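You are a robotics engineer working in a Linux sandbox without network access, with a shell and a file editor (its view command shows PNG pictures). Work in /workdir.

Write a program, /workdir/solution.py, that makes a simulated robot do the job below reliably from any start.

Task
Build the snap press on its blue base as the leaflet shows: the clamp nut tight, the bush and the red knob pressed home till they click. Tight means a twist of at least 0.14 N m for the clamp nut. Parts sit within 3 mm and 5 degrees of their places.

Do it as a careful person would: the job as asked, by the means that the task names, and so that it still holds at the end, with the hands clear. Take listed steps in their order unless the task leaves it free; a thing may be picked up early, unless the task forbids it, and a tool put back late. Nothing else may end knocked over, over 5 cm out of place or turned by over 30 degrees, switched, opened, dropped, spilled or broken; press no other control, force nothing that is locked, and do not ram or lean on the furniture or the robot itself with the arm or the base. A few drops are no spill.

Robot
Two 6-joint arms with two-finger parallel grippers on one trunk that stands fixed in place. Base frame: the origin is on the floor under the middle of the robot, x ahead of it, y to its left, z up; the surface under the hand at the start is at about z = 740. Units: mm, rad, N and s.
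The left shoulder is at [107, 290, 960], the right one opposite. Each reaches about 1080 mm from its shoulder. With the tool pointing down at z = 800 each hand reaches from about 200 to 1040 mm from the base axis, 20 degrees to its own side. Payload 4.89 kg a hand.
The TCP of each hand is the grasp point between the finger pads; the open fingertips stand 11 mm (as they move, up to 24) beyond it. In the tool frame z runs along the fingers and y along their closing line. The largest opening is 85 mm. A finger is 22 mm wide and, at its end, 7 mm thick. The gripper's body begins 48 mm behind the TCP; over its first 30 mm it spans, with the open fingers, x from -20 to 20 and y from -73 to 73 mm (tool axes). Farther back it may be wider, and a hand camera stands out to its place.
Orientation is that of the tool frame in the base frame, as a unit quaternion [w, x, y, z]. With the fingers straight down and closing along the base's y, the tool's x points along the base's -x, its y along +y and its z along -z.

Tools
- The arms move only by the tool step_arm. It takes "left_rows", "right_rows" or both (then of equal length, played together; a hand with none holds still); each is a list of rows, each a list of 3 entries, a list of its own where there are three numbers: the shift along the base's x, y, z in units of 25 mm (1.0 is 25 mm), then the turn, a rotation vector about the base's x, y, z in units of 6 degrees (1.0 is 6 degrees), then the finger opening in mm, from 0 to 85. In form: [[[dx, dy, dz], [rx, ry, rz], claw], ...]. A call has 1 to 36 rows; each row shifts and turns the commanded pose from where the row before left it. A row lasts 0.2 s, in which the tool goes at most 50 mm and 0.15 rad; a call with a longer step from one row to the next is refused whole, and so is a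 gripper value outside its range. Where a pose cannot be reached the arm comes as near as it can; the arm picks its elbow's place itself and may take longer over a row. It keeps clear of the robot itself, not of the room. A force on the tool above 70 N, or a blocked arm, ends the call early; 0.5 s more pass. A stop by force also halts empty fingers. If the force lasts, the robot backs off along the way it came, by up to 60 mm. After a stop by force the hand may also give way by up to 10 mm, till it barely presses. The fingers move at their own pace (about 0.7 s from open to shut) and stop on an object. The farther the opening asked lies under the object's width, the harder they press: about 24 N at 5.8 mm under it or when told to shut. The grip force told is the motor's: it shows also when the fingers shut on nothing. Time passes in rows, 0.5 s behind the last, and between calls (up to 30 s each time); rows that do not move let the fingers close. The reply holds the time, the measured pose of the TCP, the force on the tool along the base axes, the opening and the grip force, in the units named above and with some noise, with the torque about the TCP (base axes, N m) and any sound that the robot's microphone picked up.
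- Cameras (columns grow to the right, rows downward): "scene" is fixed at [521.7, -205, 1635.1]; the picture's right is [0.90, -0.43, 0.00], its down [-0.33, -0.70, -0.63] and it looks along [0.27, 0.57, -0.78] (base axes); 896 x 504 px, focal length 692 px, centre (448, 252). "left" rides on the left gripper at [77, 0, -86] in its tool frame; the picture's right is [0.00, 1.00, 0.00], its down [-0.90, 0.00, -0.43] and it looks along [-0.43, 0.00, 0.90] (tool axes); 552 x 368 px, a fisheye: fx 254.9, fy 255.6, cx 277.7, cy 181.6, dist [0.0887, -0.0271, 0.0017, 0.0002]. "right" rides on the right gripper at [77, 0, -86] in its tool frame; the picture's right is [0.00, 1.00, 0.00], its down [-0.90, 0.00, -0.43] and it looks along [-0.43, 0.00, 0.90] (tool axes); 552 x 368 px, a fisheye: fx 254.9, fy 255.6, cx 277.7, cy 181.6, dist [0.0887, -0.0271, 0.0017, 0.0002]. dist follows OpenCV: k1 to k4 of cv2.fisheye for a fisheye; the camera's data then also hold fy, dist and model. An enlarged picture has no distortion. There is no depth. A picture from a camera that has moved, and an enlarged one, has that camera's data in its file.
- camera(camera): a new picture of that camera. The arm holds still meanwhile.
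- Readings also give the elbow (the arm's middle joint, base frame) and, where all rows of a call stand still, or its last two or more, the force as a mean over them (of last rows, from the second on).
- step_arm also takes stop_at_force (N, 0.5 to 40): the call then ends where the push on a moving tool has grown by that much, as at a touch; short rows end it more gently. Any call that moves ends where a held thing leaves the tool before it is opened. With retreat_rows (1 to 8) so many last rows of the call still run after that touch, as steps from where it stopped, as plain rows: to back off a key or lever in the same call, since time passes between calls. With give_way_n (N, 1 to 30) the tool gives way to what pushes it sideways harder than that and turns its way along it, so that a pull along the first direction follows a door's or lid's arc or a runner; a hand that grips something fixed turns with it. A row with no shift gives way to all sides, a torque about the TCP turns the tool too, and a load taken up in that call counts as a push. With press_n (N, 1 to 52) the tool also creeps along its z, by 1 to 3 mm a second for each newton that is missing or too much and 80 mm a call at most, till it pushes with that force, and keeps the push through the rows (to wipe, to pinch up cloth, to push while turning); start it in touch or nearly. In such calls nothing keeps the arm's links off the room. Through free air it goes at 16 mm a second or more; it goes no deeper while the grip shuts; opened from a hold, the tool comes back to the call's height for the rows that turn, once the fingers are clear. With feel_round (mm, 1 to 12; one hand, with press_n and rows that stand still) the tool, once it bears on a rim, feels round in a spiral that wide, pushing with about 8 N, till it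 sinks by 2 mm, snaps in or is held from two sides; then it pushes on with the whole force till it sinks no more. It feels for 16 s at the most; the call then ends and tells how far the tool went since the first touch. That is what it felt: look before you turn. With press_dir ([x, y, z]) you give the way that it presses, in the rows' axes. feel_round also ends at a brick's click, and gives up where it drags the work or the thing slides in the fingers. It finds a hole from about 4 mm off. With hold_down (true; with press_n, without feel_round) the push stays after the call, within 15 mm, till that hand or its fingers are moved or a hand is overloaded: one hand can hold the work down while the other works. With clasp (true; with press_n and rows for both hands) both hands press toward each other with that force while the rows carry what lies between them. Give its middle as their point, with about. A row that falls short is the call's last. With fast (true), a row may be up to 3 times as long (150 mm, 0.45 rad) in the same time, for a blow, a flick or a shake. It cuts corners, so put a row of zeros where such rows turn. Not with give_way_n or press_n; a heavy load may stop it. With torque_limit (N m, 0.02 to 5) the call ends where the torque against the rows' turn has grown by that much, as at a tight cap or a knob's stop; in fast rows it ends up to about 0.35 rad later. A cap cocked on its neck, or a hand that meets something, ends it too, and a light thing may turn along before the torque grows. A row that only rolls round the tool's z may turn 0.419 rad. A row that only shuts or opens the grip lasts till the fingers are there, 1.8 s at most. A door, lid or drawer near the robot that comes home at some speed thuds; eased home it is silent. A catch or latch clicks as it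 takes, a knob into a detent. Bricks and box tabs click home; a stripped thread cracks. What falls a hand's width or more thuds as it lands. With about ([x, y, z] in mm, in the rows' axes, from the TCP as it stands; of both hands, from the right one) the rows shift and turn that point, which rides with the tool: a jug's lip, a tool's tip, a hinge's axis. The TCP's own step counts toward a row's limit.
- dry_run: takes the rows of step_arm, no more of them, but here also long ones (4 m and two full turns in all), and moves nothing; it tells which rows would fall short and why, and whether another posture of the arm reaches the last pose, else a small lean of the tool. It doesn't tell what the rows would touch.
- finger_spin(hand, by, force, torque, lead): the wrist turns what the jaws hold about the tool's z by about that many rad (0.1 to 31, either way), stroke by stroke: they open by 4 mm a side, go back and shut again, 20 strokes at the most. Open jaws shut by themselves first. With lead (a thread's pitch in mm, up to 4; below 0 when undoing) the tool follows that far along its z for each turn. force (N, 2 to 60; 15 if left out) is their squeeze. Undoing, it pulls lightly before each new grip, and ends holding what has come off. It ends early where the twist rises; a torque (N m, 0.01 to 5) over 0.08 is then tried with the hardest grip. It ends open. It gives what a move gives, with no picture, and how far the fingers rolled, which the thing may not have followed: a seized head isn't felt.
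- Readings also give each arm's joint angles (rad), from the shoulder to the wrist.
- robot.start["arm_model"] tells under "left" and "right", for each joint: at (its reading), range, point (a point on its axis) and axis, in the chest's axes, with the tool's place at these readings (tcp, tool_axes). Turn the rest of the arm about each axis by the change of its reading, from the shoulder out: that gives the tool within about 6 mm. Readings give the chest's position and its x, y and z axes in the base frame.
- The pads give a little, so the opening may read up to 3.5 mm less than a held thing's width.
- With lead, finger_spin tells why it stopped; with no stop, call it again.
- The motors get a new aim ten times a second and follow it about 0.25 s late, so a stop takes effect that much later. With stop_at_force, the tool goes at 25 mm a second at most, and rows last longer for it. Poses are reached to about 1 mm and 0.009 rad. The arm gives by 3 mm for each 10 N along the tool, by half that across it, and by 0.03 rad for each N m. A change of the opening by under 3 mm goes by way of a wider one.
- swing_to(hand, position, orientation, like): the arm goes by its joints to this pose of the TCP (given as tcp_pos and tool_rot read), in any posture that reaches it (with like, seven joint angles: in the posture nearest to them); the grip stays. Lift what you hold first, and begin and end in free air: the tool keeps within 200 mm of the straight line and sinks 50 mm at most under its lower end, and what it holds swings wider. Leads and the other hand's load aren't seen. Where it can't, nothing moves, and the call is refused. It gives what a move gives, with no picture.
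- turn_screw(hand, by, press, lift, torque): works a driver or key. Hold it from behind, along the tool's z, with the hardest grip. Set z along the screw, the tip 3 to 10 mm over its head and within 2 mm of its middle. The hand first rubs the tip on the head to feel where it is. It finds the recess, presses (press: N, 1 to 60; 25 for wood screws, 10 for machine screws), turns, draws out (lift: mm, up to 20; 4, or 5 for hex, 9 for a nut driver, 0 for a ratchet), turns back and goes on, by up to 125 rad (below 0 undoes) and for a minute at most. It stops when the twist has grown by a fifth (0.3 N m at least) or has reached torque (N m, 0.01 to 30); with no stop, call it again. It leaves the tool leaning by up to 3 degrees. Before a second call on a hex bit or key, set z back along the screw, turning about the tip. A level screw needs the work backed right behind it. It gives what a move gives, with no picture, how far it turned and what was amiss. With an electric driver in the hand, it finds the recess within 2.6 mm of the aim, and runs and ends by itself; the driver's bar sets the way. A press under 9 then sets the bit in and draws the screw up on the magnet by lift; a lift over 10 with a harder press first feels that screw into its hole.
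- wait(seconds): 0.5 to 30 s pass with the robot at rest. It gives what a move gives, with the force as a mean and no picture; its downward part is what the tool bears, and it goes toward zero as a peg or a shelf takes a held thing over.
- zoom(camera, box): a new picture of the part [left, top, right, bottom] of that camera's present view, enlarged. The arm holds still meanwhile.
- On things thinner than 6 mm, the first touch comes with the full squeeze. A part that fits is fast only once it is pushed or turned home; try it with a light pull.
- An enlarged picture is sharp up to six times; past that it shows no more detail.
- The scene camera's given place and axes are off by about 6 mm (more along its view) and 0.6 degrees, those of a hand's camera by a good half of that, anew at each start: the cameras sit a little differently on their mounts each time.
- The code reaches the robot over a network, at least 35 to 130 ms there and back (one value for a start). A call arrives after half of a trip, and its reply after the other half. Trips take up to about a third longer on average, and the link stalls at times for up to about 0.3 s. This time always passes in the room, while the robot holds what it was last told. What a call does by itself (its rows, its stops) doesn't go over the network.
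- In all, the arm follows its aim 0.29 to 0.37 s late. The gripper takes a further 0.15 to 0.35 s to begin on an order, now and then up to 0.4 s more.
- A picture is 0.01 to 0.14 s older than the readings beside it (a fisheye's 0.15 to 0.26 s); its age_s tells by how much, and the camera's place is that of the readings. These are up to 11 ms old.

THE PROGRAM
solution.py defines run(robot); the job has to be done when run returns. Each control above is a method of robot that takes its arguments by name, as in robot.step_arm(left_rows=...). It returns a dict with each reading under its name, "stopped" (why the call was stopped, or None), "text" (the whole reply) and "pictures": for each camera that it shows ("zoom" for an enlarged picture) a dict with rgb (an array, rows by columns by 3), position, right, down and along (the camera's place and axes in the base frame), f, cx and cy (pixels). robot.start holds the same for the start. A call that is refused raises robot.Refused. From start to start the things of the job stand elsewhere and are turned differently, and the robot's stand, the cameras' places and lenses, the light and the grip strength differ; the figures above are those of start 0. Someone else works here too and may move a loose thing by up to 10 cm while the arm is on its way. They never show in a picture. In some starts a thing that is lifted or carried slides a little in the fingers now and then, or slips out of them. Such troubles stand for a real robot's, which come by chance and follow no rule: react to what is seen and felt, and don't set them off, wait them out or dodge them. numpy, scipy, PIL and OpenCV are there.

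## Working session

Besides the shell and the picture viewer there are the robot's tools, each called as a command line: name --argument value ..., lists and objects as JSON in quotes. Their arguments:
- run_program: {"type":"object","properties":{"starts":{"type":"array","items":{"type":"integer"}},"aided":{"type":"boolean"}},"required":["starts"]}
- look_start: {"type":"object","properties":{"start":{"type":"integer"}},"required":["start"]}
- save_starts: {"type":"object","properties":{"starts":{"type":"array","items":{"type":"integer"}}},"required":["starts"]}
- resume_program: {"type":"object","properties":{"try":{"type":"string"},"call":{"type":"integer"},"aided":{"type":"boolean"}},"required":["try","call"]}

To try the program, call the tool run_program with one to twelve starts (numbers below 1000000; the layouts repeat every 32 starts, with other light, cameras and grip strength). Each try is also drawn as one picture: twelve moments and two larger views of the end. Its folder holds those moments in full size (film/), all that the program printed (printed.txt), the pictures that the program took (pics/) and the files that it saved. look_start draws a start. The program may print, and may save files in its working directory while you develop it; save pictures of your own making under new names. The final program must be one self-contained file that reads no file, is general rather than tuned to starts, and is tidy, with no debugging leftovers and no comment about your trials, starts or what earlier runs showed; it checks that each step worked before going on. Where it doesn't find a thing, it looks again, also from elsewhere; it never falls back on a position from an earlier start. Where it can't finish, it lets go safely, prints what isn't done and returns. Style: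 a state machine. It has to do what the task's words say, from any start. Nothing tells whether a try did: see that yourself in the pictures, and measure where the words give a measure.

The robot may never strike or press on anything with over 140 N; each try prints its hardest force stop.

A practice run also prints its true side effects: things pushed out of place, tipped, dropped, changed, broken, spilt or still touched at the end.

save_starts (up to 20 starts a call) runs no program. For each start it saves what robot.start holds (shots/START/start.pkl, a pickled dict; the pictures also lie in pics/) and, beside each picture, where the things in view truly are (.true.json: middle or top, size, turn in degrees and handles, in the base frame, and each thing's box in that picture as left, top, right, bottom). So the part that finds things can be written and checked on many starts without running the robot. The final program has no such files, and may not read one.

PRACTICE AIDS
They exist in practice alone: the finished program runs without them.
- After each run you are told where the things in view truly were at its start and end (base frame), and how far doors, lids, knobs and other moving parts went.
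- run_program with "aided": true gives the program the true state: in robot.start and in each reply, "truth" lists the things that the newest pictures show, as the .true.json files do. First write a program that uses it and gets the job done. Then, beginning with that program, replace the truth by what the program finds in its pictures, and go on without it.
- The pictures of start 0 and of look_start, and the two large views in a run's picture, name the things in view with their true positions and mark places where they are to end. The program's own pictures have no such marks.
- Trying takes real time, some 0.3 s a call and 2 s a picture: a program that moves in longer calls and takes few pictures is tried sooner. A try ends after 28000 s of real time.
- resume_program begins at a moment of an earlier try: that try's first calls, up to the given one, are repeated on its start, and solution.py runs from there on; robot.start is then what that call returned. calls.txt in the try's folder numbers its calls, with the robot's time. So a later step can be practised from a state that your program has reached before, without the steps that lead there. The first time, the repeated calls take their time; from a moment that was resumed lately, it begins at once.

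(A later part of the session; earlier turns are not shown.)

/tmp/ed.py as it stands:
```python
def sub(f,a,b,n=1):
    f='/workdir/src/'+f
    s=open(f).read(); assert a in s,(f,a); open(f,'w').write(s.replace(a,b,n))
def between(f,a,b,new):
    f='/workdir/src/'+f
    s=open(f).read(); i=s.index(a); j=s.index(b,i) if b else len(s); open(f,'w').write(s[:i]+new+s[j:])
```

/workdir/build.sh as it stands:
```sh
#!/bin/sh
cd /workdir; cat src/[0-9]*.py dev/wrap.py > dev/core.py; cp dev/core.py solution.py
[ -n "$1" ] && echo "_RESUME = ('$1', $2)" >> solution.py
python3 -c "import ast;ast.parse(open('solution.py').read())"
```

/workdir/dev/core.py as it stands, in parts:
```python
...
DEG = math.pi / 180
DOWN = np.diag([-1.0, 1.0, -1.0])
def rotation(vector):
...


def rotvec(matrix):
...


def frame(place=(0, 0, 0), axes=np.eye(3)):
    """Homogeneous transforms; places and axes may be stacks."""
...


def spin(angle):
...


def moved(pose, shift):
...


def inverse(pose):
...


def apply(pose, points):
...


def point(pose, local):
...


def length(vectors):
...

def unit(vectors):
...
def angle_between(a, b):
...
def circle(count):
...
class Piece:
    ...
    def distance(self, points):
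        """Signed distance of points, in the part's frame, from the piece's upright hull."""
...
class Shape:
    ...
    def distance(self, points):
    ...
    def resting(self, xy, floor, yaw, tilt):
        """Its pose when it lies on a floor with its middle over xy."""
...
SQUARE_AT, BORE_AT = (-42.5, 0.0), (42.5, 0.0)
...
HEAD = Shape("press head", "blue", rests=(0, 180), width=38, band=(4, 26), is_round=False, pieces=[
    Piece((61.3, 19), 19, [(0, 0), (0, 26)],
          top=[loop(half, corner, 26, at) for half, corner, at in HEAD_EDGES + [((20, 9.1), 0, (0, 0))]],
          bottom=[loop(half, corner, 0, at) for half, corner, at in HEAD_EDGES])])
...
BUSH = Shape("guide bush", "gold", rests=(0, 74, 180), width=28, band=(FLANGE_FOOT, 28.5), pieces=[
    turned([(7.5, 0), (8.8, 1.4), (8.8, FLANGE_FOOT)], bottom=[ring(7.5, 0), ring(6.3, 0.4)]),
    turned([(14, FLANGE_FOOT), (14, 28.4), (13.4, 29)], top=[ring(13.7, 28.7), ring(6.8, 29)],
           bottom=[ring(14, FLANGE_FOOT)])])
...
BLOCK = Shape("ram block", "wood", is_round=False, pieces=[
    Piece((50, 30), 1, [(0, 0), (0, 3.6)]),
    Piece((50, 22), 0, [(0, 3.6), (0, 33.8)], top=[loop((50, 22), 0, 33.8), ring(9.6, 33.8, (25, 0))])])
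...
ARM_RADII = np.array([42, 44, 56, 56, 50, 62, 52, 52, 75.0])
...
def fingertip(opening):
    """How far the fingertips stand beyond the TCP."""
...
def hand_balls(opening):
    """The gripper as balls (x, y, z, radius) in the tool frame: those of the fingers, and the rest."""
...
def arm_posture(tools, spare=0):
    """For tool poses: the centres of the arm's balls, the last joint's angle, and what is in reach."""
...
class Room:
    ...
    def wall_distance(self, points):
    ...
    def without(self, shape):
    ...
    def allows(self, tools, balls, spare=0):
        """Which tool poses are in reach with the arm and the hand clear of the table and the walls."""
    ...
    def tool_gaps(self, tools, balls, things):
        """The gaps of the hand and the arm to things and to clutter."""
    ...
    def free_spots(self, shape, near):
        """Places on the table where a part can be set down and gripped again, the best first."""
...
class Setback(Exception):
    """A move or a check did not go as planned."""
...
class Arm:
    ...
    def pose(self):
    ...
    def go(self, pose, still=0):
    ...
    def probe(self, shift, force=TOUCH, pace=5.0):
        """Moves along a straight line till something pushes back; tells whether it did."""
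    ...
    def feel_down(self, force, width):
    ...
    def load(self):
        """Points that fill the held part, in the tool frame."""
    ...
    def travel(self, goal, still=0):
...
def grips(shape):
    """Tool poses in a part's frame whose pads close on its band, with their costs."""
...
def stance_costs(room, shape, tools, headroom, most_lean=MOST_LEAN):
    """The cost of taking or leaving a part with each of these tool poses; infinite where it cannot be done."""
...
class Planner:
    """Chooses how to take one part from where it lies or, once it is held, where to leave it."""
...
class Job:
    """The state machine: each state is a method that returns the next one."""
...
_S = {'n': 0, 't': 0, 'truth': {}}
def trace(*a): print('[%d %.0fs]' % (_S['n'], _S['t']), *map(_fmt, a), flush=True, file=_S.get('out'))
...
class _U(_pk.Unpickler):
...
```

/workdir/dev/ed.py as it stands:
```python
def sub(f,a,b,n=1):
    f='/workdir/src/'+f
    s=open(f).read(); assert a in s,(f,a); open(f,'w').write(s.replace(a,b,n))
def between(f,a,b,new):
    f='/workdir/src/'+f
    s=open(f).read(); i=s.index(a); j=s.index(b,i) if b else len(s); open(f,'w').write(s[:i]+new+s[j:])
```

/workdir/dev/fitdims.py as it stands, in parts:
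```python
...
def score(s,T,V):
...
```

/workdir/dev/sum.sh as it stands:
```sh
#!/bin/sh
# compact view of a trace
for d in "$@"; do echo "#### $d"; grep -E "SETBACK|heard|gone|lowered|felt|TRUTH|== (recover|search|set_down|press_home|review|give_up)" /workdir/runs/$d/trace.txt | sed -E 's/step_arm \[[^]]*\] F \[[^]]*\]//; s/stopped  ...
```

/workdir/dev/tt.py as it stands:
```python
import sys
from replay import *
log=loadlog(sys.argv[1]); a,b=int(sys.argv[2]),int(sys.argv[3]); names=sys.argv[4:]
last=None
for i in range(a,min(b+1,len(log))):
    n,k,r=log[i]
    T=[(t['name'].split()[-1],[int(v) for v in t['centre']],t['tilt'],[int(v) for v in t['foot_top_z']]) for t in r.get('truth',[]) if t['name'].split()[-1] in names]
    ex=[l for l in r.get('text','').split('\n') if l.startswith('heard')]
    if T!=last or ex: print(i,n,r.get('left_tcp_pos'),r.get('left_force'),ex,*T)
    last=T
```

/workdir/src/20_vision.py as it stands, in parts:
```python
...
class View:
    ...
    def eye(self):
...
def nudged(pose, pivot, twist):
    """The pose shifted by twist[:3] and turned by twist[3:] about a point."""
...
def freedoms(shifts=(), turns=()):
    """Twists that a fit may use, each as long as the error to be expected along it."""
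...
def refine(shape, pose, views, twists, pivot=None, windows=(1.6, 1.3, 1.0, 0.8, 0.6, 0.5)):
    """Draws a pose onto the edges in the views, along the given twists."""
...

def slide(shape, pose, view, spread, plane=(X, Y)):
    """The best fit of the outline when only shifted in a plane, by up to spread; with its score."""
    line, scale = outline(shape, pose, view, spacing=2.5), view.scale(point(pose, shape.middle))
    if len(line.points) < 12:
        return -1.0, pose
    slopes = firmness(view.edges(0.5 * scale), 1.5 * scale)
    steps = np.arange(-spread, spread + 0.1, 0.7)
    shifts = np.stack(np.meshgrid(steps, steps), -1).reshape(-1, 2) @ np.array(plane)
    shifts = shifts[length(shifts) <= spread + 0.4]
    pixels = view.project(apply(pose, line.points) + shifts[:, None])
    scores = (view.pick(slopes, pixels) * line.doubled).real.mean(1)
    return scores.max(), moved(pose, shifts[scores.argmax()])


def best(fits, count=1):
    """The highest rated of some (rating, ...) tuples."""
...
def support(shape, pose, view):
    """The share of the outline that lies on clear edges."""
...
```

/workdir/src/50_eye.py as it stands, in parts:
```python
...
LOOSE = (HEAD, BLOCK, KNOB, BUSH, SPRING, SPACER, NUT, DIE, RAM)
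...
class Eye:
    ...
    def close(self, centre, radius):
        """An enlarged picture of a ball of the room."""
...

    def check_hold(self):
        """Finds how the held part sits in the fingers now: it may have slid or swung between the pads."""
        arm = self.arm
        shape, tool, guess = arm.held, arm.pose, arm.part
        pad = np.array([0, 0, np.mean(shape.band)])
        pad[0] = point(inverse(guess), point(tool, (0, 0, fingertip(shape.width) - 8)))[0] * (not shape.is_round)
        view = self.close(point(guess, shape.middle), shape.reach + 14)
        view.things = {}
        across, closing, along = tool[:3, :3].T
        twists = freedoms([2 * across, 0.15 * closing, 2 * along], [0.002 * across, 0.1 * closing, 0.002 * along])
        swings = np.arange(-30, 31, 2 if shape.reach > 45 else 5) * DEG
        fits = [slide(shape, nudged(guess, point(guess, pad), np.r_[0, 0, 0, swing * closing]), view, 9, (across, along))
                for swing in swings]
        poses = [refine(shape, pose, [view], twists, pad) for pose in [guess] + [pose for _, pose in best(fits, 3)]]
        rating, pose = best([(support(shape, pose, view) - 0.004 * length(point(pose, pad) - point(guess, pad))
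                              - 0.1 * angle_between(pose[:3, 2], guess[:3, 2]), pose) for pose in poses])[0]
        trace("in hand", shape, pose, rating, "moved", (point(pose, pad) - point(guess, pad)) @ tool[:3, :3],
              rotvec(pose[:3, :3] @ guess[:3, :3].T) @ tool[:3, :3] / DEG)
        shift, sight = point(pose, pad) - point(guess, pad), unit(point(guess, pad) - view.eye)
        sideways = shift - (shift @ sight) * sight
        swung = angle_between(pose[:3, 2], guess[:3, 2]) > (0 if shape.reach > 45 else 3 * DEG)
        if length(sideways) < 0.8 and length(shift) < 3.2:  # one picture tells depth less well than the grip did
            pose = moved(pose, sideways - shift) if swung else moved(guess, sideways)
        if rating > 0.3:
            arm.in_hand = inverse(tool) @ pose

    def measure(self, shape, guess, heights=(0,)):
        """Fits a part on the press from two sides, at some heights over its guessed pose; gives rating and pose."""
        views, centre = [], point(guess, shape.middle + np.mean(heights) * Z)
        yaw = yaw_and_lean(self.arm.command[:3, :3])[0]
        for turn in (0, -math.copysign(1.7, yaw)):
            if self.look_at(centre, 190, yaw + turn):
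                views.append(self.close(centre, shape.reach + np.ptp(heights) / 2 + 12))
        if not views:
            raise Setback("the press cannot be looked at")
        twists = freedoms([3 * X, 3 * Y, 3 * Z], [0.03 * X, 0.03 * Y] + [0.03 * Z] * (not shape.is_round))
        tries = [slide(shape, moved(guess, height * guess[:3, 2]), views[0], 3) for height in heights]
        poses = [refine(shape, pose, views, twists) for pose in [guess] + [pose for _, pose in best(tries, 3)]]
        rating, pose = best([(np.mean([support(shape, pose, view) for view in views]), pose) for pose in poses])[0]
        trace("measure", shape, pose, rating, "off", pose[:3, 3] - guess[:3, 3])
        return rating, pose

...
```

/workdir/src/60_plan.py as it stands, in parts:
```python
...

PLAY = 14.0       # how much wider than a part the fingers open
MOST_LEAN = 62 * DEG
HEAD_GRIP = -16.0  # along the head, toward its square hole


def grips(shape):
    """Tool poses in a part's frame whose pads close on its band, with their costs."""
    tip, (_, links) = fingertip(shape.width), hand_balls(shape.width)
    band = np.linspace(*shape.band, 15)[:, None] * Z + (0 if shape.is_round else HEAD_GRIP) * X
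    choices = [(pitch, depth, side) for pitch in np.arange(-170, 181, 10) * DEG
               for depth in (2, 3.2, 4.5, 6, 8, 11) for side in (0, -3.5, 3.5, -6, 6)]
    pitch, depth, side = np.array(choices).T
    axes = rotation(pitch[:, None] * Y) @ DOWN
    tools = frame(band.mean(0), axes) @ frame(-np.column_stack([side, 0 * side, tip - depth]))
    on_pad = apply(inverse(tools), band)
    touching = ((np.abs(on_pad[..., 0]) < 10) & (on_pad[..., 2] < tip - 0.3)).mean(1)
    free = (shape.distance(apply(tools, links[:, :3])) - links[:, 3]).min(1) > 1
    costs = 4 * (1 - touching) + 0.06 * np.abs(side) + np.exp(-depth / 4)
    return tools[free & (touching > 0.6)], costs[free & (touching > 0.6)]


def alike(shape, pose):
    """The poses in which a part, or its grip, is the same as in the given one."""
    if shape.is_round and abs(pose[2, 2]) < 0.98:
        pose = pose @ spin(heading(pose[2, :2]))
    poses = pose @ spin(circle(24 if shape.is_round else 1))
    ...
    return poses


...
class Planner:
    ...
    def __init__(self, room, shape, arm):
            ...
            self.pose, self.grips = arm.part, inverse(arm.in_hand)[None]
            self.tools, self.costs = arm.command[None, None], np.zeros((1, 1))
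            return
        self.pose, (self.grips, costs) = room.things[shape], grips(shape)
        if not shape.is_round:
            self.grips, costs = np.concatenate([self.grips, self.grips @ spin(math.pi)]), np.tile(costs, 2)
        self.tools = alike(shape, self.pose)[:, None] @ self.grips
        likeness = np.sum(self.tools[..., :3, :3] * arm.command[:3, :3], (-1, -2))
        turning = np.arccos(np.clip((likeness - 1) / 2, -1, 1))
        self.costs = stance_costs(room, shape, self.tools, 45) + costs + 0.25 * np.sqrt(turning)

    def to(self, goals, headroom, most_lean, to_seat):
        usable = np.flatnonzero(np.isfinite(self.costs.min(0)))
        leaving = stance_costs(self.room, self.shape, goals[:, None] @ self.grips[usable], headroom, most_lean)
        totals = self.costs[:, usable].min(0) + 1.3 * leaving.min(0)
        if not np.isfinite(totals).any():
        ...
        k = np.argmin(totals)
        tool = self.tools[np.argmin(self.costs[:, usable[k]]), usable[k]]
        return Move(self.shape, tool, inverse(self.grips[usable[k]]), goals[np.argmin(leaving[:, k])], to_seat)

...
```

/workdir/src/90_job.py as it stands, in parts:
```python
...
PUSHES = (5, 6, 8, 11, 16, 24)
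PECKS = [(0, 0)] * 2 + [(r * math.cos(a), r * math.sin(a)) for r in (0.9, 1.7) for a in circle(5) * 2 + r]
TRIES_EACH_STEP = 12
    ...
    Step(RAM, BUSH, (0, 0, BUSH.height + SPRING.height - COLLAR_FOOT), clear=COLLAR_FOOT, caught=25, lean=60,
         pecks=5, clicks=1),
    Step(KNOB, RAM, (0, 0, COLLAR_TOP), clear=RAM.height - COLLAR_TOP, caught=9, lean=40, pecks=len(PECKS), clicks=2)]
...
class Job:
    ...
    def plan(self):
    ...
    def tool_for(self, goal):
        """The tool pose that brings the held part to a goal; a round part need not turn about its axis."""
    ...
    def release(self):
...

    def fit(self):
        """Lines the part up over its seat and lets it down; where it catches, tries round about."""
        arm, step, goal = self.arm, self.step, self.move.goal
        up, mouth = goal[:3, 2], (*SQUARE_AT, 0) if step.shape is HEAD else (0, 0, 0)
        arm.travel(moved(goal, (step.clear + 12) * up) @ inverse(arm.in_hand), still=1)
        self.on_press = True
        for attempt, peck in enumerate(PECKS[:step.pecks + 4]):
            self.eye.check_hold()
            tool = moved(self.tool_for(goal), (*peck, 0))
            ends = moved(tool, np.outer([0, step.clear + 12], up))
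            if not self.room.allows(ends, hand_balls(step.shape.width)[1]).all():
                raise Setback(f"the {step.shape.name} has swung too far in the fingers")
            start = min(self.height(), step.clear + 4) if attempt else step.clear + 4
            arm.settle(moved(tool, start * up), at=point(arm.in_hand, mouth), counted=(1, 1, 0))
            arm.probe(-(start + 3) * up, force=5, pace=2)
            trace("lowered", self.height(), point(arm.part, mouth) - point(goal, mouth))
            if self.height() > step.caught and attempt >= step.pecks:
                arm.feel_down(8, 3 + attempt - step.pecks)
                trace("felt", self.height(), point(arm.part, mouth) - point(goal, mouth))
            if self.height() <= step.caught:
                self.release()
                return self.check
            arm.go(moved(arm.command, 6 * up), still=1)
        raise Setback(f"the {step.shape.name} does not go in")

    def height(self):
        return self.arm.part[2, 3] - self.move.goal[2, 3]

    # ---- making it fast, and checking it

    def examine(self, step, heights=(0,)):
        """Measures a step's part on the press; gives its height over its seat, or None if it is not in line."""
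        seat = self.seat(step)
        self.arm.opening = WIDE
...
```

```bash
cd /workdir; sed -n '/approach guide bush/,$p' runs/024_start1/trace.txt | grep -vE "== (choose|pick|approach)|TRUTH" | cut -c1-200 | head -48; dev/sum.sh 024_start2 024_start14 | cut -c1-150
```

```text
[186 525s] plan guide bush pick <780.4 241.1 766.3 t180.0 y-150> goal <737.0 147.3 769.6 t180.0 y180> False place <737.0 147.3 766.3 t180.0 y180>
[188 529s] confirm guide bush <779.9 240.6 769.6 t180.0 y-180> 0.80 [-0.52 -0.51  0.02]
[189 529s] plan guide bush pick <779.9 240.6 766.3 t180.0 y-150> goal <737.0 147.3 769.6 t180.0 y180> False place <737.0 147.3 766.3 t180.0 y180>
[200 546s] == set_down guide bush
[202 548s] in hand guide bush <737.3 147.9 794.9 t177.8 y180> 0.77 moved [-0.25  0.02  0.01] [-0.   -2.06  0.  ]
[204 553s]     step_arm [737.1, 147.6, 766.5] F [-0.3, -0.1, 1.1] gap 27.40 ['stopped in row 12 (left hand): TOUCH']
[206 555s] plan guide bush pick <737.0 147.3 766.3 t180.0 y180> goal <737.0 147.3 769.6 t180.0 y180> False place <737.0 147.3 766.3 t180.0 y180>
[208 558s] confirm guide bush <735.4 147.8 769.6 t180.0 y-180> 0.83 [-1.67  0.54  0.  ]
[209 558s] plan guide bush pick <735.4 147.8 766.3 t180.0 y-180> goal <737.0 147.3 769.6 t180.0 y180> False place <737.0 147.3 766.3 t180.0 y180>
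[222 577s] == set_down guide bush
[224 578s] in hand guide bush <738.4 148.0 793.4 t179.5 y180> 0.77 moved [-0.32  0.03  0.31] [ 0.    0.59 -0.  ]
[226 582s]     step_arm [736.9, 147.7, 766.6] F [1.1, 0.4, 1.1] gap 27.50 ['stopped in row 11 (left hand): TOUCH']
[228 585s] plan guide bush pick <737.0 147.3 766.3 t180.0 y180> goal <737.0 147.3 769.6 t180.0 y180> False place <737.0 147.3 766.3 t180.0 y180>
[230 588s] confirm guide bush <737.1 148.0 769.6 t180.0 y-180> 0.82 [0.06 0.71 0.02]
[231 588s] plan guide bush pick <737.1 148.0 766.3 t180.0 y-180> goal <737.0 147.3 769.6 t180.0 y180> False place <737.0 147.3 766.3 t180.0 y180>
[242 604s] == set_down guide bush
[244 605s] in hand guide bush <736.5 148.4 795.2 t179.5 y180> 0.77 moved [-0.29  0.02  0.3 ] [-0.    0.64 -0.  ]
[246 610s]     step_arm [737.4, 148.0, 766.8] F [-0.4, 0.1, 1.5] gap 26.90 ['stopped in row 12 (left hand): TOUCH']
[248 613s] plan guide bush pick <737.0 147.3 766.3 t180.0 y180> goal <737.0 147.3 769.6 t180.0 y180> False place <737.0 147.3 766.3 t180.0 y180>
[250 616s] confirm guide bush <736.9 147.4 769.6 t180.0 y-180> 0.83 [-0.09  0.11  0.01]
[251 616s] plan guide bush pick <736.9 147.4 766.3 t180.0 y-180> goal <737.0 147.3 769.6 t180.0 y180> False place <737.0 147.3 766.3 t180.0 y180>
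[263 633s] == set_down guide bush
[265 634s] in hand guide bush <737.2 147.7 794.1 t179.3 y180> 0.77 moved [-0.22  0.03  0.38] [ 0.    0.76 -0.  ]
[267 639s]     step_arm [735.9, 147.8, 766.3] F [-1.3, 0.0, 0.7] gap 27.20 ['stopped in row 10 (left hand): TOUCH']
[269 641s] plan guide bush pick <737.0 147.3 766.3 t180.0 y180> goal <737.0 147.3 769.6 t180.0 y180> False place <737.0 147.3 766.3 t180.0 y180>
[271 644s] confirm guide bush <736.3 147.9 769.6 t180.0 y-180> 0.83 [-0.71  0.6   0.01]
[272 644s] plan guide bush pick <736.3 147.9 766.3 t180.0 y-180> goal <737.0 147.3 769.6 t180.0 y180> False place <737.0 147.3 766.3 t180.0 y180>
[286 664s] == set_down guide bush
[288 665s] in hand guide bush <736.8 147.1 794.5 t179.5 y180> 0.78 moved [-0.09  0.02  0.39] [-0.   0.6 -0. ]
[290 670s]     step_arm [735.4, 147.8, 766.4] F [0.3, -0.1, 0.9] gap 27.00 ['stopped in row 11 (left hand): TOUCH']
[292 672s] plan guide bush pick <737.0 147.3 766.3 t180.0 y180> goal <737.0 147.3 769.6 t180.0 y180> False place <737.0 147.3 766.3 t180.0 y180>
[294 675s] confirm guide bush <736.2 148.0 769.6 t180.0 y-180> 0.82 [-0.8   0.69  0.01]
[295 675s] plan guide bush pick <736.2 148.0 766.3 t180.0 y-180> goal <737.0 147.3 769.6 t180.0 y180> False place <737.0 147.3 766.3 t180.0 y180>
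[305 690s] == set_down guide bush
[307 692s] in hand guide bush <736.5 147.7 795.4 t179.3 y180> 0.77 moved [0.16 0.03 0.65] [-0.    0.78 -0.  ]
[309 696s]     step_arm [736.2, 147.8, 765.9] F [1.3, -0.1, 0.9] gap 27.30 ['stopped in row 12 (left hand): TOUCH']
[311 699s] plan guide bush pick <737.0 147.3 766.3 t180.0 y180> goal <737.0 147.3 769.6 t180.0 y180> False place <737.0 147.3 766.3 t180.0 y180>
[313 702s] confirm guide bush <736.0 148.1 769.6 t180.0 y-180> 0.82 [-0.99  0.84  0.01]
[314 702s] plan guide bush pick <736.0 148.1 766.3 t180.0 y-180> goal <737.0 147.3 769.6 t180.0 y180> False place <737.0 147.3 766.3 t180.0 y180>
[325 718s] == set_down guide bush
[327 720s] in hand guide bush <737.1 148.2 793.9 t179.4 y180> 0.77 moved [-0.36  0.02  0.41] [-0.    0.67 -0.  ]
[329 725s]     step_arm [735.7, 147.7, 765.9] F [-0.1, 0.0, 0.6] gap 27.10 ['stopped in row 11 (left hand): TOUCH']
[331 727s] plan guide bush pick <737.0 147.3 766.3 t180.0 y180> goal <737.0 147.3 769.6 t180.0 y180> False place <737.0 147.3 766.3 t180.0 y180>
[333 730s] confirm guide bush <736.5 147.9 769.6 t180.0 y180> 0.82 [-0.57  0.61  0.01]
[334 730s] plan guide bush pick <736.5 147.9 766.3 t180.0 y180> goal <737.0 147.3 769.6 t180.0 y180> False place <737.0 147.3 766.3 t180.0 y180>
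[345 746s] == set_down guide bush
[347 748s] in hand guide bush <736.8 148.0 793.7 t179.4 y180> 0.77 moved [-0.32  0.03  0.55] [ 0.    0.64 -0.  ]
[349 752s]     step_arm [736.7, 147.5, 767.1] F [0.2, -0.5, 0.4] gap 27.20 ['stopped in row 11 (left hand): TOUCH']
#### 024_start2
[67 126s] lowered 0.23 [-0.47 -0.2 0.23]
[98 180s] lowered 8.59 [-0.06 0.92 8.59]
[129 226s] lowered 23.43 [ 0.49 0.03 23.23]
[130 247s] felt -1.31 [ 0.37 0.66 -1.68]
[160 289s] lowered 7.88 [-0.59 0.14 7.88]
[213 544s] lowered 19.51 [ 0.21 0.7 19.51]
[217 550s] gap 27.00 ['heard: snap', ' TOUCH']
[217 550s] lowered 1.71 [-1. 0.02 1.71]
[248 597s] lowered -0.54 [ 0.2 0.59 -0.54]
[280 654s] lowered 0.15 [-0.27 0.98 0.15]
[310 702s] gap 43.20 ['heard: snap', ' TOUCH']
[310 702s] lowered 1.10 [-0.43 -0.38 1.1 ]
[319 717s] TRUTH [('die', [777.0, 397.0, 764.0], 0), ('spacer', [777.0, 313.0, 779.0], 0), ('head', [777.0, 355.0, 814.0], 1), ('spring', [778.0, 399.
#### 024_start14
[65 121s] lowered 0.10 [0.93 0.27 0.1 ]
[94 175s] lowered -0.04 [ 0.51 0.37 -0.04]
[120 217s] lowered 0.44 [0.47 0.57 0.44]
[149 263s] lowered 8.04 [-0.22 0.28 8.04]
[191 516s] == set_down guide bush
[215 563s] gap 28.00 ['heard: snap', ' TOUCH']
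[215 563s] lowered 2.07 [-0.41 -0.23 2.07]
[241 609s] lowered 0.14 [0.48 0.08 0.14]
[263 649s] SETBACK the press ram left the fingers
[263 649s] == recover press ram
[265 651s] == review press ram
[269 660s] == search press ram
[291 699s] lowered 46.43 [-0.82 2.66 46.43]
[298 711s] lowered -1.14 [ 1.53 1.3 -1.14]
[326 762s] gap 43.60 ['heard: snap', ' TOUCH']
[326 762s] lowered 1.06 [0.83 0.2 1.06]
[335 778s] TRUTH [('die', [677.0, 347.0, 764.0], 0), ('spacer', [677.0, 262.0, 779.0], 0), ('head', [677.0, 305.0, 814.0], 1), ('spring', [675.0, 347.
```

```bash
cd /workdir/dev; cat > st.py <<'E'
import sys; sys.path.insert(0,'/workdir/dev')
import core,glob
from core import *
def state(run,n=None):
    fs=sorted(glob.glob('/workdir/runs/%s/state*.pkl'%run),key=lambda f:int(f.split('state')[-1][:-4]))
    f=[f for f in fs if n is None or int(f.split('state')[-1][:-4])<=n][-1]
    core._S['spy']=None
    job=Job.__new__(Job); job.__dict__=core._U(open(f,'rb')).load(); return job
F=core._fmt
E
python3 - <<'E'
from st import *
j=state('024_start1',230); room=j.room
p=Planner(room,BUSH,j.arm)
pitch=lambda G: np.round(np.degrees(np.arctan2(-G[...,0,2],-G[...,2,2])))
print('grips',sorted(set(pitch(p.grips))))
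ok=np.isfinite(p.costs.min(0)); print('pick ok',sorted(set(pitch(p.grips[ok]))))
spot=room.free_spots(BUSH,p.pose[:3,3])[0]
for tilt in (0,74):
    poses=np.array([BUSH.resting(spot,room.table,y,tilt) for y in circle(12)]); poses=np.concatenate([poses,poses@spin(math.pi)])
    c=stance_costs(room,BUSH,poses[:,None]@p.grips,30); print(tilt,sorted(set(pitch(p.grips[np.isfinite(c.min(0))]))))
j=state('024_start5'); room=j.room
for s,P in room.things.items(): print(s.name,F(P))
p=Planner(room,HEAD,j.arm); print(np.isfinite(p.costs).sum())
T=p.tools[0]; lean=angle_between(T[:,:3,2],-Z)/DEG
for op in (38,52):
  b=np.vstack(hand_balls(op)); al=room.allows(T,b,5)&(lean<62); print(op,al.sum())
  for s,P in room.without(HEAD).items():
    g=room.tool_gaps(T[al],b,{s:P})[0]; 
    if g.min()<0: print(s.name,g.max(),(g>0).mean())
E
```

```text
grips [np.float64(-170.0), np.float64(-160.0), np.float64(-150.0), np.float64(-140.0), np.float64(-130.0), np.float64(-120.0), np.float64(-110.0), np.float64(-100.0), np.float64(-90.0), np.float64(-80.0), np.float64(-70.0), np.float64(-60.0), np.float64(-50.0), np.float64(-40.0), np.float64(-30.0), np.float64(-20.0), np.float64(-10.0), np.float64(-0.0), np.float64(10.0), np.float64(20.0), np.float64(30.0), np.float64(40.0), np.float64(50.0), np.float64(60.0), np.float64(70.0), np.float64(80.0), np.float64(90.0), np.float64(100.0), np.float64(110.0), np.float64(120.0), np.float64(130.0), np.float64(140.0), np.float64(150.0), np.float64(160.0), np.float64(170.0), np.float64(180.0)]
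pick ok [np.float64(-170.0), np.float64(-160.0), np.float64(160.0), np.float64(170.0), np.float64(180.0)]
0 [np.float64(-50.0), np.float64(-40.0), np.float64(-30.0), np.float64(-20.0), np.float64(-10.0), np.float64(-0.0), np.float64(10.0), np.float64(20.0), np.float64(30.0), np.float64(40.0), np.float64(50.0), np.float64(60.0)]
74 [np.float64(-120.0), np.float64(-110.0), np.float64(-100.0), np.float64(-90.0), np.float64(-80.0), np.float64(-70.0), np.float64(-60.0), np.float64(-50.0), np.float64(-40.0), np.float64(-30.0), np.float64(-20.0), np.float64(30.0), np.float64(40.0), np.float64(50.0), np.float64(60.0), np.float64(70.0), np.float64(80.0), np.float64(90.0), np.float64(100.0), np.float64(110.0), np.float64(120.0), np.float64(130.0)]
base <827.1 307.0 741.0 t0.0 y90>
press head <736.0 411.4 740.3 t0.1 y-5>
palm knob <782.4 511.9 741.0 t0.0 y-0>
return spring <779.0 168.3 740.9 t0.0 y-0>
clamp nut <642.7 226.2 741.0 t0.0 y0>
ram block <888.8 452.4 741.0 t0.0 y9>
press ram <864.3 449.6 745.0 t0.2 y-0>
lower die <827.0 347.0 756.7 t0.4 y90>
column spacer <827.6 262.8 755.9 t0.3 y90>
0
38 0Traceback (most recent call last):
  File "<stdin>", line 19, in <module>
    return umr_minimum(a, axis, None, out, keepdims, initial, where)
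ValueError: zero-size array to reduction operation minimum which has no identity
```

```bash
cd /workdir/dev; python3 - <<'E'
from st import *
j=state('024_start5'); room=j.room
print(room.walls)
p=Planner(room,HEAD,j.arm)
T=p.tools[0]; lean=angle_between(T[:,:3,2],-Z)/DEG
b=np.vstack(hand_balls(38))
for t in T[(lean<35)][::25]:
    arm,roll,reach=arm_posture(t,5)
    c=apply(t,b[:,:3])
    print(F(t),reach,roll.round(2),(room.wall_distance(arm)-ARM_RADII).round(0),(room.wall_distance(c)-b[:,3]).min().round(0),(c[:,2]-b[:,3]).min()-room.table)
E
grep -n "wall\|array" /workdir/runs/024_start*/trace.txt | head -3; for s in 1 2 5 14; do grep -A0 -E "^\[[0-9]+ [0-9]+s\] [0-9]+\.[0-9]+ \[" /workdir/runs/024_start$s/trace.txt; done
```

```text
[[(array([  0., 593.,   0.]), array([-0., -1., -0.]))], [(array([972.  ,   0.  , 740.95]), array([-0.82,  0.  ,  0.57])), (array([  0., 126.,   0.]), array([-0., -1., -0.]))], [(array([1142.,    0.,    0.]), array([-1., -0., -0.]))]]
<710.4 413.4 771.9 t150.0 y175> True -0.3 [132. 128. 114. 137.  78.   1.  25.  39.  29.] 107.0 6.609991729201283
<717.2 412.8 773.3 t160.0 y175> True -0.3 [134. 131. 118. 140.  81.   3.  30.  46.  39.] 109.0 7.92504569425455
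<720.6 412.5 772.0 t170.0 y175> True -0.29 [137. 134. 121. 142.  83.   5.  32.  50.  44.] 110.0 7.299975197151525
<723.5 412.3 769.6 t179.9 y175> True -0.27 [139. 137. 125. 144.  84.   7.  34.  52.  46.] 111.0 6.26560270832465
<725.4 412.2 765.9 t170.0 y175> True -0.25 [141. 140. 129. 146.  86.   8.  35.  53.  47.] 113.0 1.16547464986445
<732.6 411.6 770.1 t150.0 y175> True -0.2 [146. 145. 136. 148.  88.  10.  37.  54.  48.] 115.0 4.86543177876888
<711.1 413.3 770.7 t150.0 y-5> False 2.84 [132. 128. 114. 137.  78.   1.  25.  39.  29.] 107.0 5.484364785141793
<711.1 413.3 769.5 t160.0 y-5> False 2.84 [134. 131. 117. 140.  80.   3.  29.  45.  38.] 108.0 4.119463378370597
<714.1 413.1 768.8 t170.0 y-5> False 2.85 [136. 134. 121. 142.  82.   5.  32.  49.  43.] 110.0 4.112767703154077
<716.5 412.9 766.6 t179.9 y-5> False 2.87 [138. 136. 125. 144.  84.   6.  34.  52.  46.] 111.0 3.2634049964775613
<722.8 412.4 773.3 t160.0 y-5> False 2.91 [143. 142. 132. 147.  87.   9.  36.  54.  48.] 114.0 7.9278397717984035
<731.9 411.6 769.0 t150.0 y-5> False 2.94 [145. 145. 135. 148.  88.  10.  37.  54.  48.] 115.0 3.7393958917793952
[42 90s] 100.00 [  0. 597.   0.] [848.     0.   740.58] [ 0. 70.  0.] <677.0 307.3 740.6 t0.0 y90>
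[46 94s] 352.00 [  0. 645.   0.] [944.     0.   740.85] [  0. 114.   0.] <777.1 356.9 740.9 t0.1 y90>
[39 86s] 400.00 [  0. 593.   0.] [972.     0.   740.95] [  0. 126.   0.] <827.1 307.0 741.0 t0.0 y90>
[45 92s] 100.00 [  0. 593.   0.] [850.9    0.   740.64] [ 0. 66.  0.] <676.7 306.9 740.6 t0.1 y90>
```

```bash
cd /workdir; sed -n '/approach press ram/,/check press ram/p' runs/024_start14/trace.txt | cut -c1-220; cd dev; python3 tt.py 024_start14 258 272 ram block; grep -B4 -A12 SETBACK ../runs/024_start1/trace.txt | cut -c1-200 | head -30
```

```text
[247 620s] == approach press ram
[247 620s] plan press ram pick <669.6 511.7 842.4 t150.1 y-105> goal <676.7 346.4 788.8 t1.3 y15> True place <668.4 346.3 886.6 t150.4 y-164>
[249 630s] confirm press ram <671.7 520.4 744.6 t0.3 y-0> 0.51 [-0.15  0.36 -0.02]
[250 630s] plan press ram pick <669.5 511.3 842.3 t149.7 y-105> goal <676.7 346.4 788.8 t1.3 y15> True place <668.4 346.3 886.6 t150.4 y-164>
[250 630s] == pick press ram
[263 649s] SETBACK the press ram left the fingers
[263 649s] == recover press ram
[265 651s] == review press ram
[269 660s] measure return spring <677.7 347.7 835.7 t1.0 y90> 0.86 off [ 0.73  0.13 -0.63]
[269 660s] == choose press ram
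[269 660s] == search press ram
[272 663s] ram <671.7 521.9 744.6 t0.3 y-0> 0.79
[272 663s] == choose press ram
[272 663s] == approach press ram
[272 663s] plan press ram pick <669.2 512.9 842.4 t149.7 y-105> goal <676.7 346.4 788.8 t1.3 y15> True place <668.4 346.3 886.6 t150.4 y-164>
[274 669s] confirm press ram <671.2 521.4 744.6 t0.6 y-0> 0.50 [-0.55 -0.56 -0.04]
[275 669s] plan press ram pick <668.9 511.9 842.3 t149.5 y-105> goal <676.7 346.4 788.8 t1.3 y15> True place <668.4 346.3 886.6 t150.4 y-164>
[275 669s] == pick press ram
[286 686s] == fit press ram
[288 691s] in hand press ram <681.1 347.3 880.8 t1.3 y15> 0.60 moved [-2.97 -0.02  2.45] [ 0.03 -0.33 -0.02]
[291 699s]     step_arm [663.0, 347.7, 934.4] F [0.3, -1.1, 0.6] gap 23.50 ['stopped in row 23 (left hand): TOUCH']
[291 699s] lowered 46.43 [-0.82  2.66 46.43]
[293 700s] in hand press ram <675.9 349.2 840.5 t1.5 y15> 0.62 moved [-1.08  0.02  1.26] [ 0.02  0.53 -0.01]
[298 711s]     step_arm [665.7, 346.3, 886.7] F [2.1, -0.8, 0.4] gap 23.50 ['stopped in row 28 (left hand): TOUCH']
[298 711s] lowered -1.14 [ 1.53  1.3  -1.14]
[300 713s] == check press ram
258 step_arm [669.3, 511.2, 842.8] [0.5, 0.0, -0.2] [] ('ram', [672, 520, 795], 0, [744, 846]) ('block', [693, 507, 757], 0, [740, 774])
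262 step_arm [669.3, 511.9, 842.2] [-0.1, 0.5, 0.2] [] ('ram', [672, 521, 795], 0, [744, 846]) ('block', [693, 507, 757], 0, [740, 774])
263 step_arm [669.5, 510.4, 882.9] [0.8, -0.1, -0.6] [] ('ram', [672, 522, 820], 2, [768, 871]) ('block', [693, 507, 757], 0, [740, 774])
264 step_arm [669.5, 510.3, 882.9] [0.1, -0.3, 0.5] [] ('ram', [672, 521, 795], 0, [744, 846]) ('block', [693, 507, 757], 0, [740, 774])
[372 784s] plan guide bush pick <737.0 147.3 766.3 t180.0 y180> goal <737.0 147.3 769.6 t180.0 y180> False place <737.0 147.3 766.3 t180.0 y180>
[374 787s] confirm guide bush <735.9 147.6 769.6 t180.0 y-180> 0.83 [-1.15  0.29  0.01]
[375 787s] plan guide bush pick <735.9 147.6 766.3 t180.0 y-180> goal <737.0 147.3 769.6 t180.0 y180> False place <737.0 147.3 766.3 t180.0 y180>
[375 787s] == pick guide bush
[384 802s] SETBACK the guide bush left the fingers
[384 802s] == recover guide bush
[386 804s] == review guide bush
[386 804s] == choose guide bush
[386 804s] == search guide bush
[389 806s] identify gold [734.96 149.42 752.58] 624.79 guide bush <737.4 149.8 769.6 t180.0 y-180> 0.82
[389 806s] == choose guide bush
[389 806s] == approach guide bush
[389 806s] plan guide bush pick <737.4 149.8 766.3 t180.0 y-180> goal <737.0 147.3 769.6 t180.0 y180> False place <737.0 147.3 766.3 t180.0 y180>
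[391 812s] confirm guide bush <737.3 149.5 769.6 t180.0 y-180> 0.82 [-0.16 -0.3   0.01]
[392 812s] plan guide bush pick <737.3 149.5 766.3 t180.0 y-180> goal <737.0 147.3 769.6 t180.0 y180> False place <737.0 147.3 766.3 t180.0 y180>
[392 812s] == pick guide bush
[406 831s] == set_down guide bush
```

```bash
cd /workdir/dev; python3 tt.py 024_start14 286 330 ram spring | cut -c1-170; python3 tt.py 024_start2 246 315 spring | cut -c1-170; grep -E "measure (return|press ram|palm|guide)|in hand (press ram|return)" ../runs/024_start2/trace.txt ../runs/024_start14/trace.txt | cut -d: -f2 | cut -c1-150
```

```text
286 step_arm [669.2, 511.7, 883.8] [0.0, -0.1, -0.2] [] ('spring', [678, 348, 851], 1, [836, 866]) ('ram', [672, 522, 836], 0, [785, 887])
287 step_arm [668.3, 346.0, 979.9] [0.0, -0.1, -0.8] [] ('spring', [678, 348, 851], 1, [836, 866]) ('ram', [678, 348, 932], 2, [881, 984])
288 zoom None None [] ('spring', [678, 348, 851], 1, [836, 866]) ('ram', [678, 348, 932], 2, [880, 983])
289 step_arm [664.3, 345.8, 971.7] [0.1, -0.3, -0.6] [] ('spring', [678, 348, 851], 1, [836, 866]) ('ram', [674, 347, 924], 2, [872, 975])
290 step_arm [663.7, 346.8, 972.2] [0.1, -1.1, -2.7] [] ('spring', [678, 348, 851], 1, [836, 866]) ('ram', [674, 348, 924], 2, [873, 976])
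291 step_arm [663.0, 347.7, 934.4] [0.3, -1.1, 0.6] [] ('spring', [675, 348, 851], 1, [835, 866]) ('ram', [673, 349, 887], 2, [835, 938])
292 step_arm [662.5, 347.7, 940.2] [-0.3, -0.9, -2.1] [] ('spring', [674, 348, 851], 1, [836, 866]) ('ram', [672, 349, 892], 2, [841, 944])
293 zoom None None [] ('spring', [674, 348, 851], 1, [836, 866]) ('ram', [673, 349, 893], 2, [841, 944])
294 step_arm [662.4, 346.9, 939.9] [-0.3, -0.3, -0.6] [] ('spring', [674, 348, 851], 1, [836, 866]) ('ram', [672, 348, 892], 2, [841, 944])
295 step_arm [663.4, 346.7, 939.7] [-0.4, 0.4, -1.5] [] ('spring', [674, 348, 851], 1, [836, 866]) ('ram', [673, 348, 892], 2, [840, 943])
296 step_arm [665.3, 346.0, 940.0] [-0.6, -0.3, -1.3] [] ('spring', [674, 348, 851], 1, [836, 866]) ('ram', [675, 347, 892], 2, [841, 944])
297 step_arm [664.6, 346.5, 939.6] [-0.1, -0.8, -0.8] [] ('spring', [674, 348, 851], 1, [836, 866]) ('ram', [674, 348, 892], 2, [840, 943])
298 step_arm [665.7, 346.3, 886.7] [2.1, -0.8, 0.4] [] ('spring', [674, 347, 851], 1, [836, 866]) ('ram', [676, 348, 839], 2, [787, 890])
299 step_arm [664.9, 347.5, 886.6] [-0.9, -0.7, 0.3] [] ('spring', [675, 347, 851], 1, [836, 866]) ('ram', [676, 348, 839], 1, [788, 890])
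326 step_arm [676.2, 349.2, 903.3] [0.0, -0.8, 0.9] ['heard: snap'] ('spring', [675, 347, 851], 1, [836, 866]) ('ram', [677, 348, 839], 1, [787, 890])
327 step_arm [675.0, 349.6, 903.4] [-0.4, 0.1, 0.2] [] ('spring', [675, 347, 851], 1, [836, 866]) ('ram', [677, 348, 839], 1, [788, 890])
246 step_arm [777.4, 399.0, 874.5] [-0.1, -0.6, -0.3] [] ('spring', [777, 398, 855], 1, [839, 870])
247 step_arm [777.4, 398.9, 874.6] [0.4, -0.6, -0.3] [] ('spring', [777, 398, 855], 1, [840, 870])
248 step_arm [777.4, 399.0, 870.2] [0.3, -0.2, 4.7] [] ('spring', [777, 399, 851], 1, [835, 866])
249 step_arm [777.4, 399.1, 870.3] [-0.1, -1.0, 0.3] [] ('spring', [777, 399, 851], 1, [836, 866])
280 step_arm [781.3, 407.3, 892.5] [0.0, -0.4, 0.5] [] ('spring', [777, 399, 851], 1, [835, 866])
281 step_arm [781.3, 407.2, 892.5] [-0.1, -0.4, 0.1] [] ('spring', [777, 399, 851], 1, [836, 866])
310 step_arm [776.9, 398.7, 904.7] [-1.2, -0.5, 1.3] ['heard: snap'] ('spring', [777, 398, 851], 1, [836, 866])
311 step_arm [777.7, 399.4, 904.8] [0.2, 0.0, 0.2] [] ('spring', [778, 399, 851], 1, [836, 866])
[223 560s] measure guide bush <776.9 396.7 807.9 t1.9 y90> 0.83 off [0.08 0.   2.26]
[242 591s] in hand return spring <776.4 397.5 847.0 t1.6 y15> 0.81 moved [-0.71  0.06  1.38] [ 0.   -1.32 -0.  ]
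[254 607s] measure return spring <777.7 398.6 836.1 t1.0 y90> 0.86 off [ 0.79  0.85 -0.77]
[273 639s] in hand press ram <774.7 395.0 874.6 t3.1 y60> 0.65 moved [-0.26  0.01  3.6 ] [0.01 1.91 0.  ]
[286 664s] measure press ram <777.9 396.7 788.7 t1.4 y90> 0.60 off [ 1.08  0.57 -0.74]
[316 711s] measure palm knob <777.1 398.3 876.9 t1.2 y90> 0.95 off [ 0.35 -0.13  0.73]
[221 572s] measure guide bush <676.8 346.8 807.3 t1.5 y90> 0.79 off [-0.15 -0.38  2.1 ]
[238 606s] in hand return spring <680.3 347.1 848.0 t2.2 y0> 0.79 moved [-1.46  0.02  1.2 ] [ 0.   -2.13  0.  ]
[247 620s] measure return spring <677.8 347.7 835.7 t1.3 y90> 0.86 off [ 0.85  0.18 -0.59]
[269 660s] measure return spring <677.7 347.7 835.7 t1.0 y90> 0.86 off [ 0.73  0.13 -0.63]
[288 691s] in hand press ram <681.1 347.3 880.8 t1.3 y15> 0.60 moved [-2.97 -0.02  2.45] [ 0.03 -0.33 -0.02]
[293 700s] in hand press ram <675.9 349.2 840.5 t1.5 y15> 0.62 moved [-1.08  0.02  1.26] [ 0.02  0.53 -0.01]
[304 722s] measure press ram <676.8 348.1 788.2 t0.7 y90> 0.59 off [ 0.16  1.72 -0.58]
[332 771s] measure palm knob <676.2 348.7 877.2 t1.5 y90> 0.90 off [0.32 0.2  1.49]
```

```bash
cd /workdir/dev; python3 - <<'E'
from ed import *
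between('60_plan.py','PLAY = ','def alike','''PLAY = 14.0  # how much wider than a part the fingers open
MOST_LEAN = 62 * DEG
HEAD_GRIPS = {-16.0: 0.0, 8.0: 1.0, -38.0: 1.0, 34.0: 2.5}  # places along the head, and their costs
CANTS = np.array([0, 5, -5, 10, -10, 16, -16]) * DEG       # how far the fingers may tip the head as they shut


def grips(shape):
    """Tool poses in a part's frame whose pads close on its band, with their costs."""
    tip, (_, links) = fingertip(shape.width), hand_balls(shape.width)
    band = np.linspace(*shape.band, 15)[:, None] * Z
    choices = [(pitch, depth, side, 0, 0.06 * abs(side)) for pitch in np.arange(-170, 181, 10) * DEG
               for depth in (-3, 0.8, 2, 3.2, 4.5, 6, 8, 11) for side in (0, -3.5, 3.5, -6, 6, -8.5, 8.5)]
    if not shape.is_round:
        choices = [(*choice[:3], *place) for choice in choices if not choice[2] for place in HEAD_GRIPS.items()]
    pitch, depth, side, along, costs = np.array(choices).T
    tools = frame(band.mean(0), rotation(pitch[:, None] * Y) @ DOWN) @ frame(-np.outer(side, X) - np.outer(tip - depth, Z))
    on_pad = apply(inverse(tools), band)
    touching = ((np.abs(on_pad[..., 0]) < 10.3) & (on_pad[..., 2] < tip - 0.3)).mean(1)
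    tools = moved(tools, np.outer(along, X))
    free = (shape.distance(apply(tools, links[:, :3])) - links[:, 3]).min(1) > 1
    usable = free & (touching * np.ptp(shape.band) > 4.3)
    return tools[usable], (costs + 4 * (1 - touching) + np.exp(-depth / 4))[usable]


''')
sub('60_plan.py','''            self.tools, self.costs = arm.command[None, None], np.zeros((1, 1))
            return
        self.pose, (self.grips, costs) = room.things[shape], grips(shape)
        if not shape.is_round:
            self.grips, costs = np.concatenate([self.grips, self.grips @ spin(math.pi)]), np.tile(costs, 2)
        self.tools = alike(shape, self.pose)[:, None] @ self.grips
''','''            self.tools, self.costs = arm.command[None, None], np.zeros((1, 1))
            return
        self.pose, (self.grips, costs) = room.things[shape], grips(shape)
        poses = alike(shape, self.pose)
        if not shape.is_round:
            self.grips = np.concatenate([self.grips, self.grips @ spin(math.pi)])
            costs = np.tile(costs, 2) + 25 * np.abs(CANTS)[:, None]
            poses = np.array([nudged(self.pose, point(self.pose, shape.middle),
                                     np.r_[abs(cant) * shape.width / 2 * Z, cant * self.pose[:3, 0]]) for cant in CANTS])
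        self.tools = poses[:, None] @ self.grips
''')
sub('60_plan.py','''        usable = np.flatnonzero(np.isfinite(self.costs.min(0)))
''','''        costs = self.costs[:1] if to_seat and not self.shape.is_round else self.costs
        usable = np.flatnonzero(np.isfinite(costs.min(0)))
''')
sub('60_plan.py','totals = self.costs[:, usable]','totals = costs[:, usable]')
sub('60_plan.py','np.argmin(self.costs[:, usable[k]])','np.argmin(costs[:, usable[k]])')
between('50_eye.py','    def check_hold(','    def measure(','''    def check_hold(self):
        """Finds how the held part sits in the fingers now.

        One picture tells depth poorly, so the part is taken to have slid straight down at most,
        unless a swing, or a shift in any direction between the pads, fits clearly better.
        """
        arm = self.arm
        shape, tool, guess = arm.held, arm.pose, arm.part
        pad = np.array([0, 0, np.mean(shape.band)])
        pad[0] = point(inverse(guess), point(tool, (0, 0, fingertip(shape.width) - 8)))[0] * (not shape.is_round)
        view = self.close(point(guess, shape.middle), shape.reach + 14)
        view.things = {}
        closing = tool[:3, 1]
        level = unit(np.cross(closing, Z))
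        up = np.cross(level, closing)
        swung = [nudged(guess, point(guess, pad), np.r_[0, 0, 0, swing * closing])
                 for swing in np.arange(-30, 31, 2 if shape.reach > 45 else 5) * DEG]
        models = [([guess], [up], [], 0.0), (swung, [up], [0.1 * closing], 0.05),
                  (swung, [up, level], [0.1 * closing], 0.11)]
        fits = []
        for starts, ways, turns, doubt in models:
            twists = freedoms([0.15 * closing] + [2 * way for way in ways], turns)
            for _, start in [(0, guess)] + best([slide(shape, start, view, 9, ways) for start in starts], 2):
                pose = refine(shape, start, [view], twists, pad)
                far = 0.004 * length(point(pose, pad) - point(guess, pad)) + 0.1 * angle_between(pose[:3, 2], guess[:3, 2])
                fits.append((support(shape, pose, view) - doubt - far, pose))
        rating, pose = best(fits)[0]
        trace("in hand", shape, pose, rating, "level/closing/up", (point(pose, pad) - point(guess, pad)) @ np.array([level, closing, up]).T, "swing", rotvec(pose[:3, :3] @ guess[:3, :3].T) @ closing / DEG, np.array([f[0] for f in fits]).reshape(3, -1).max(1))
        if rating > 0.3:
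            arm.in_hand = inverse(tool) @ pose

''')
sub('20_vision.py','''def slide(shape, pose, view, spread, plane=(X, Y)):
    """The best fit of the outline when only shifted in a plane, by up to spread; with its score."""''','''def slide(shape, pose, view, spread, ways=(X, Y)):
    """The best fit of the outline when only shifted along the given ways, by up to spread; with its score."""''')
sub('20_vision.py','''np.stack(np.meshgrid(steps, steps), -1).reshape(-1, 2) @ np.array(plane)''','''np.stack(np.meshgrid(*[steps] * len(ways)), -1).reshape(-1, len(ways)) @ np.array(ways)''')
sub('20_vision.py','''    if len(line.points) < 12:
        return -1.0, pose''','''    if len(line.points) < 12:
        return -1.0, pose''')
between('90_job.py','    def fit(self):','    def height(self)','''    def fit(self):
        """Lines the part up over its seat and lets it down; where it catches, tries round about."""
        arm, step, goal = self.arm, self.step, self.move.goal
        up, mouth = goal[:3, 2], (*SQUARE_AT, 0) if step.shape is HEAD else (0, 0, 0)
        arm.travel(moved(goal, (step.clear + 12) * up) @ inverse(arm.in_hand), still=1)
        self.on_press = True
        trim, start = np.zeros(3), step.clear + 5  # trim offsets the joints' friction on the way down
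        for attempt, peck in enumerate(PECKS[:step.pecks + 4]):
            self.eye.check_hold()
            tool, at = moved(self.tool_for(goal), (*peck, 0)), point(arm.in_hand, mouth)
            ends = moved(tool, np.outer([0, step.clear + 12], up))
            if not self.room.allows(ends, hand_balls(step.shape.width)[1]).all():
                raise Setback(f"the {step.shape.name} has swung too far in the fingers")
            for height in (start,) if attempt else (start + 3, start):
                arm.go(moved(tool, height * up + trim), still=1)
                if not attempt:
                    trim -= 0.8 * np.cross(up, np.cross(point(arm.pose, at) - point(tool, at), up))
            arm.go(moved(tool, (start - 1.5) * up + trim))
            arm.probe(-(start + 1.5) * up, force=5, pace=2)
            miss = np.cross(up, np.cross(point(arm.pose, at) - point(tool, at), up))
            trim -= 0.8 * miss
            trace("lowered", self.height(), miss)
            if self.height() > step.caught and attempt >= step.pecks:
                arm.feel_down(8, 3 + attempt - step.pecks)
                trace("felt", self.height(), point(arm.part, mouth) - point(goal, mouth))
            if self.height() <= step.caught and (step.clear or length(miss) < 0.7 or attempt > 2):
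                self.release()
                return self.check
            start = max(self.height(), 0) + 6
            arm.go(moved(arm.command, 8 * up), still=1)
        raise Setback(f"the {step.shape.name} does not go in")

''')
sub('90_job.py','PECKS = [(0, 0)] * 2 +','PECKS = [(0, 0)] * 4 +')
sub('90_job.py','''         pecks=5, clicks=1),''','''         pecks=3, clicks=1),''')
E
../build.sh; python3 - <<'E'
from st import *
import time
for run,sh,n in (('024_start1',BUSH,230),('024_start5',HEAD,None)):
    j=state(run,n); j.wanted=sh; t=time.time(); j.plan(); print(time.time()-t)
print({s.name:len(grips(s)[0]) for s in LOOSE if s is not BLOCK})
E
```

```text
[0 0s] plan guide bush pick <737.0 147.3 766.3 t180.0 y180> goal <737.0 147.3 769.6 t180.0 y180> False place <737.0 147.3 766.3 t180.0 y180>
0.9664492607116699
[0 0s] plan press head pick <719.9 411.4 768.2 t174.9 y175> goal <667.1 367.0 741.0 t0.0 y0> False place <651.1 367.0 767.3 t180.0 y180>
1.0174307823181152
{'press head': 811, 'palm knob': 1670, 'guide bush': 1674, 'return spring': 1870, 'column spacer': 1828, 'clamp nut': 1744, 'lower die': 1740, 'press ram': 1585}
```

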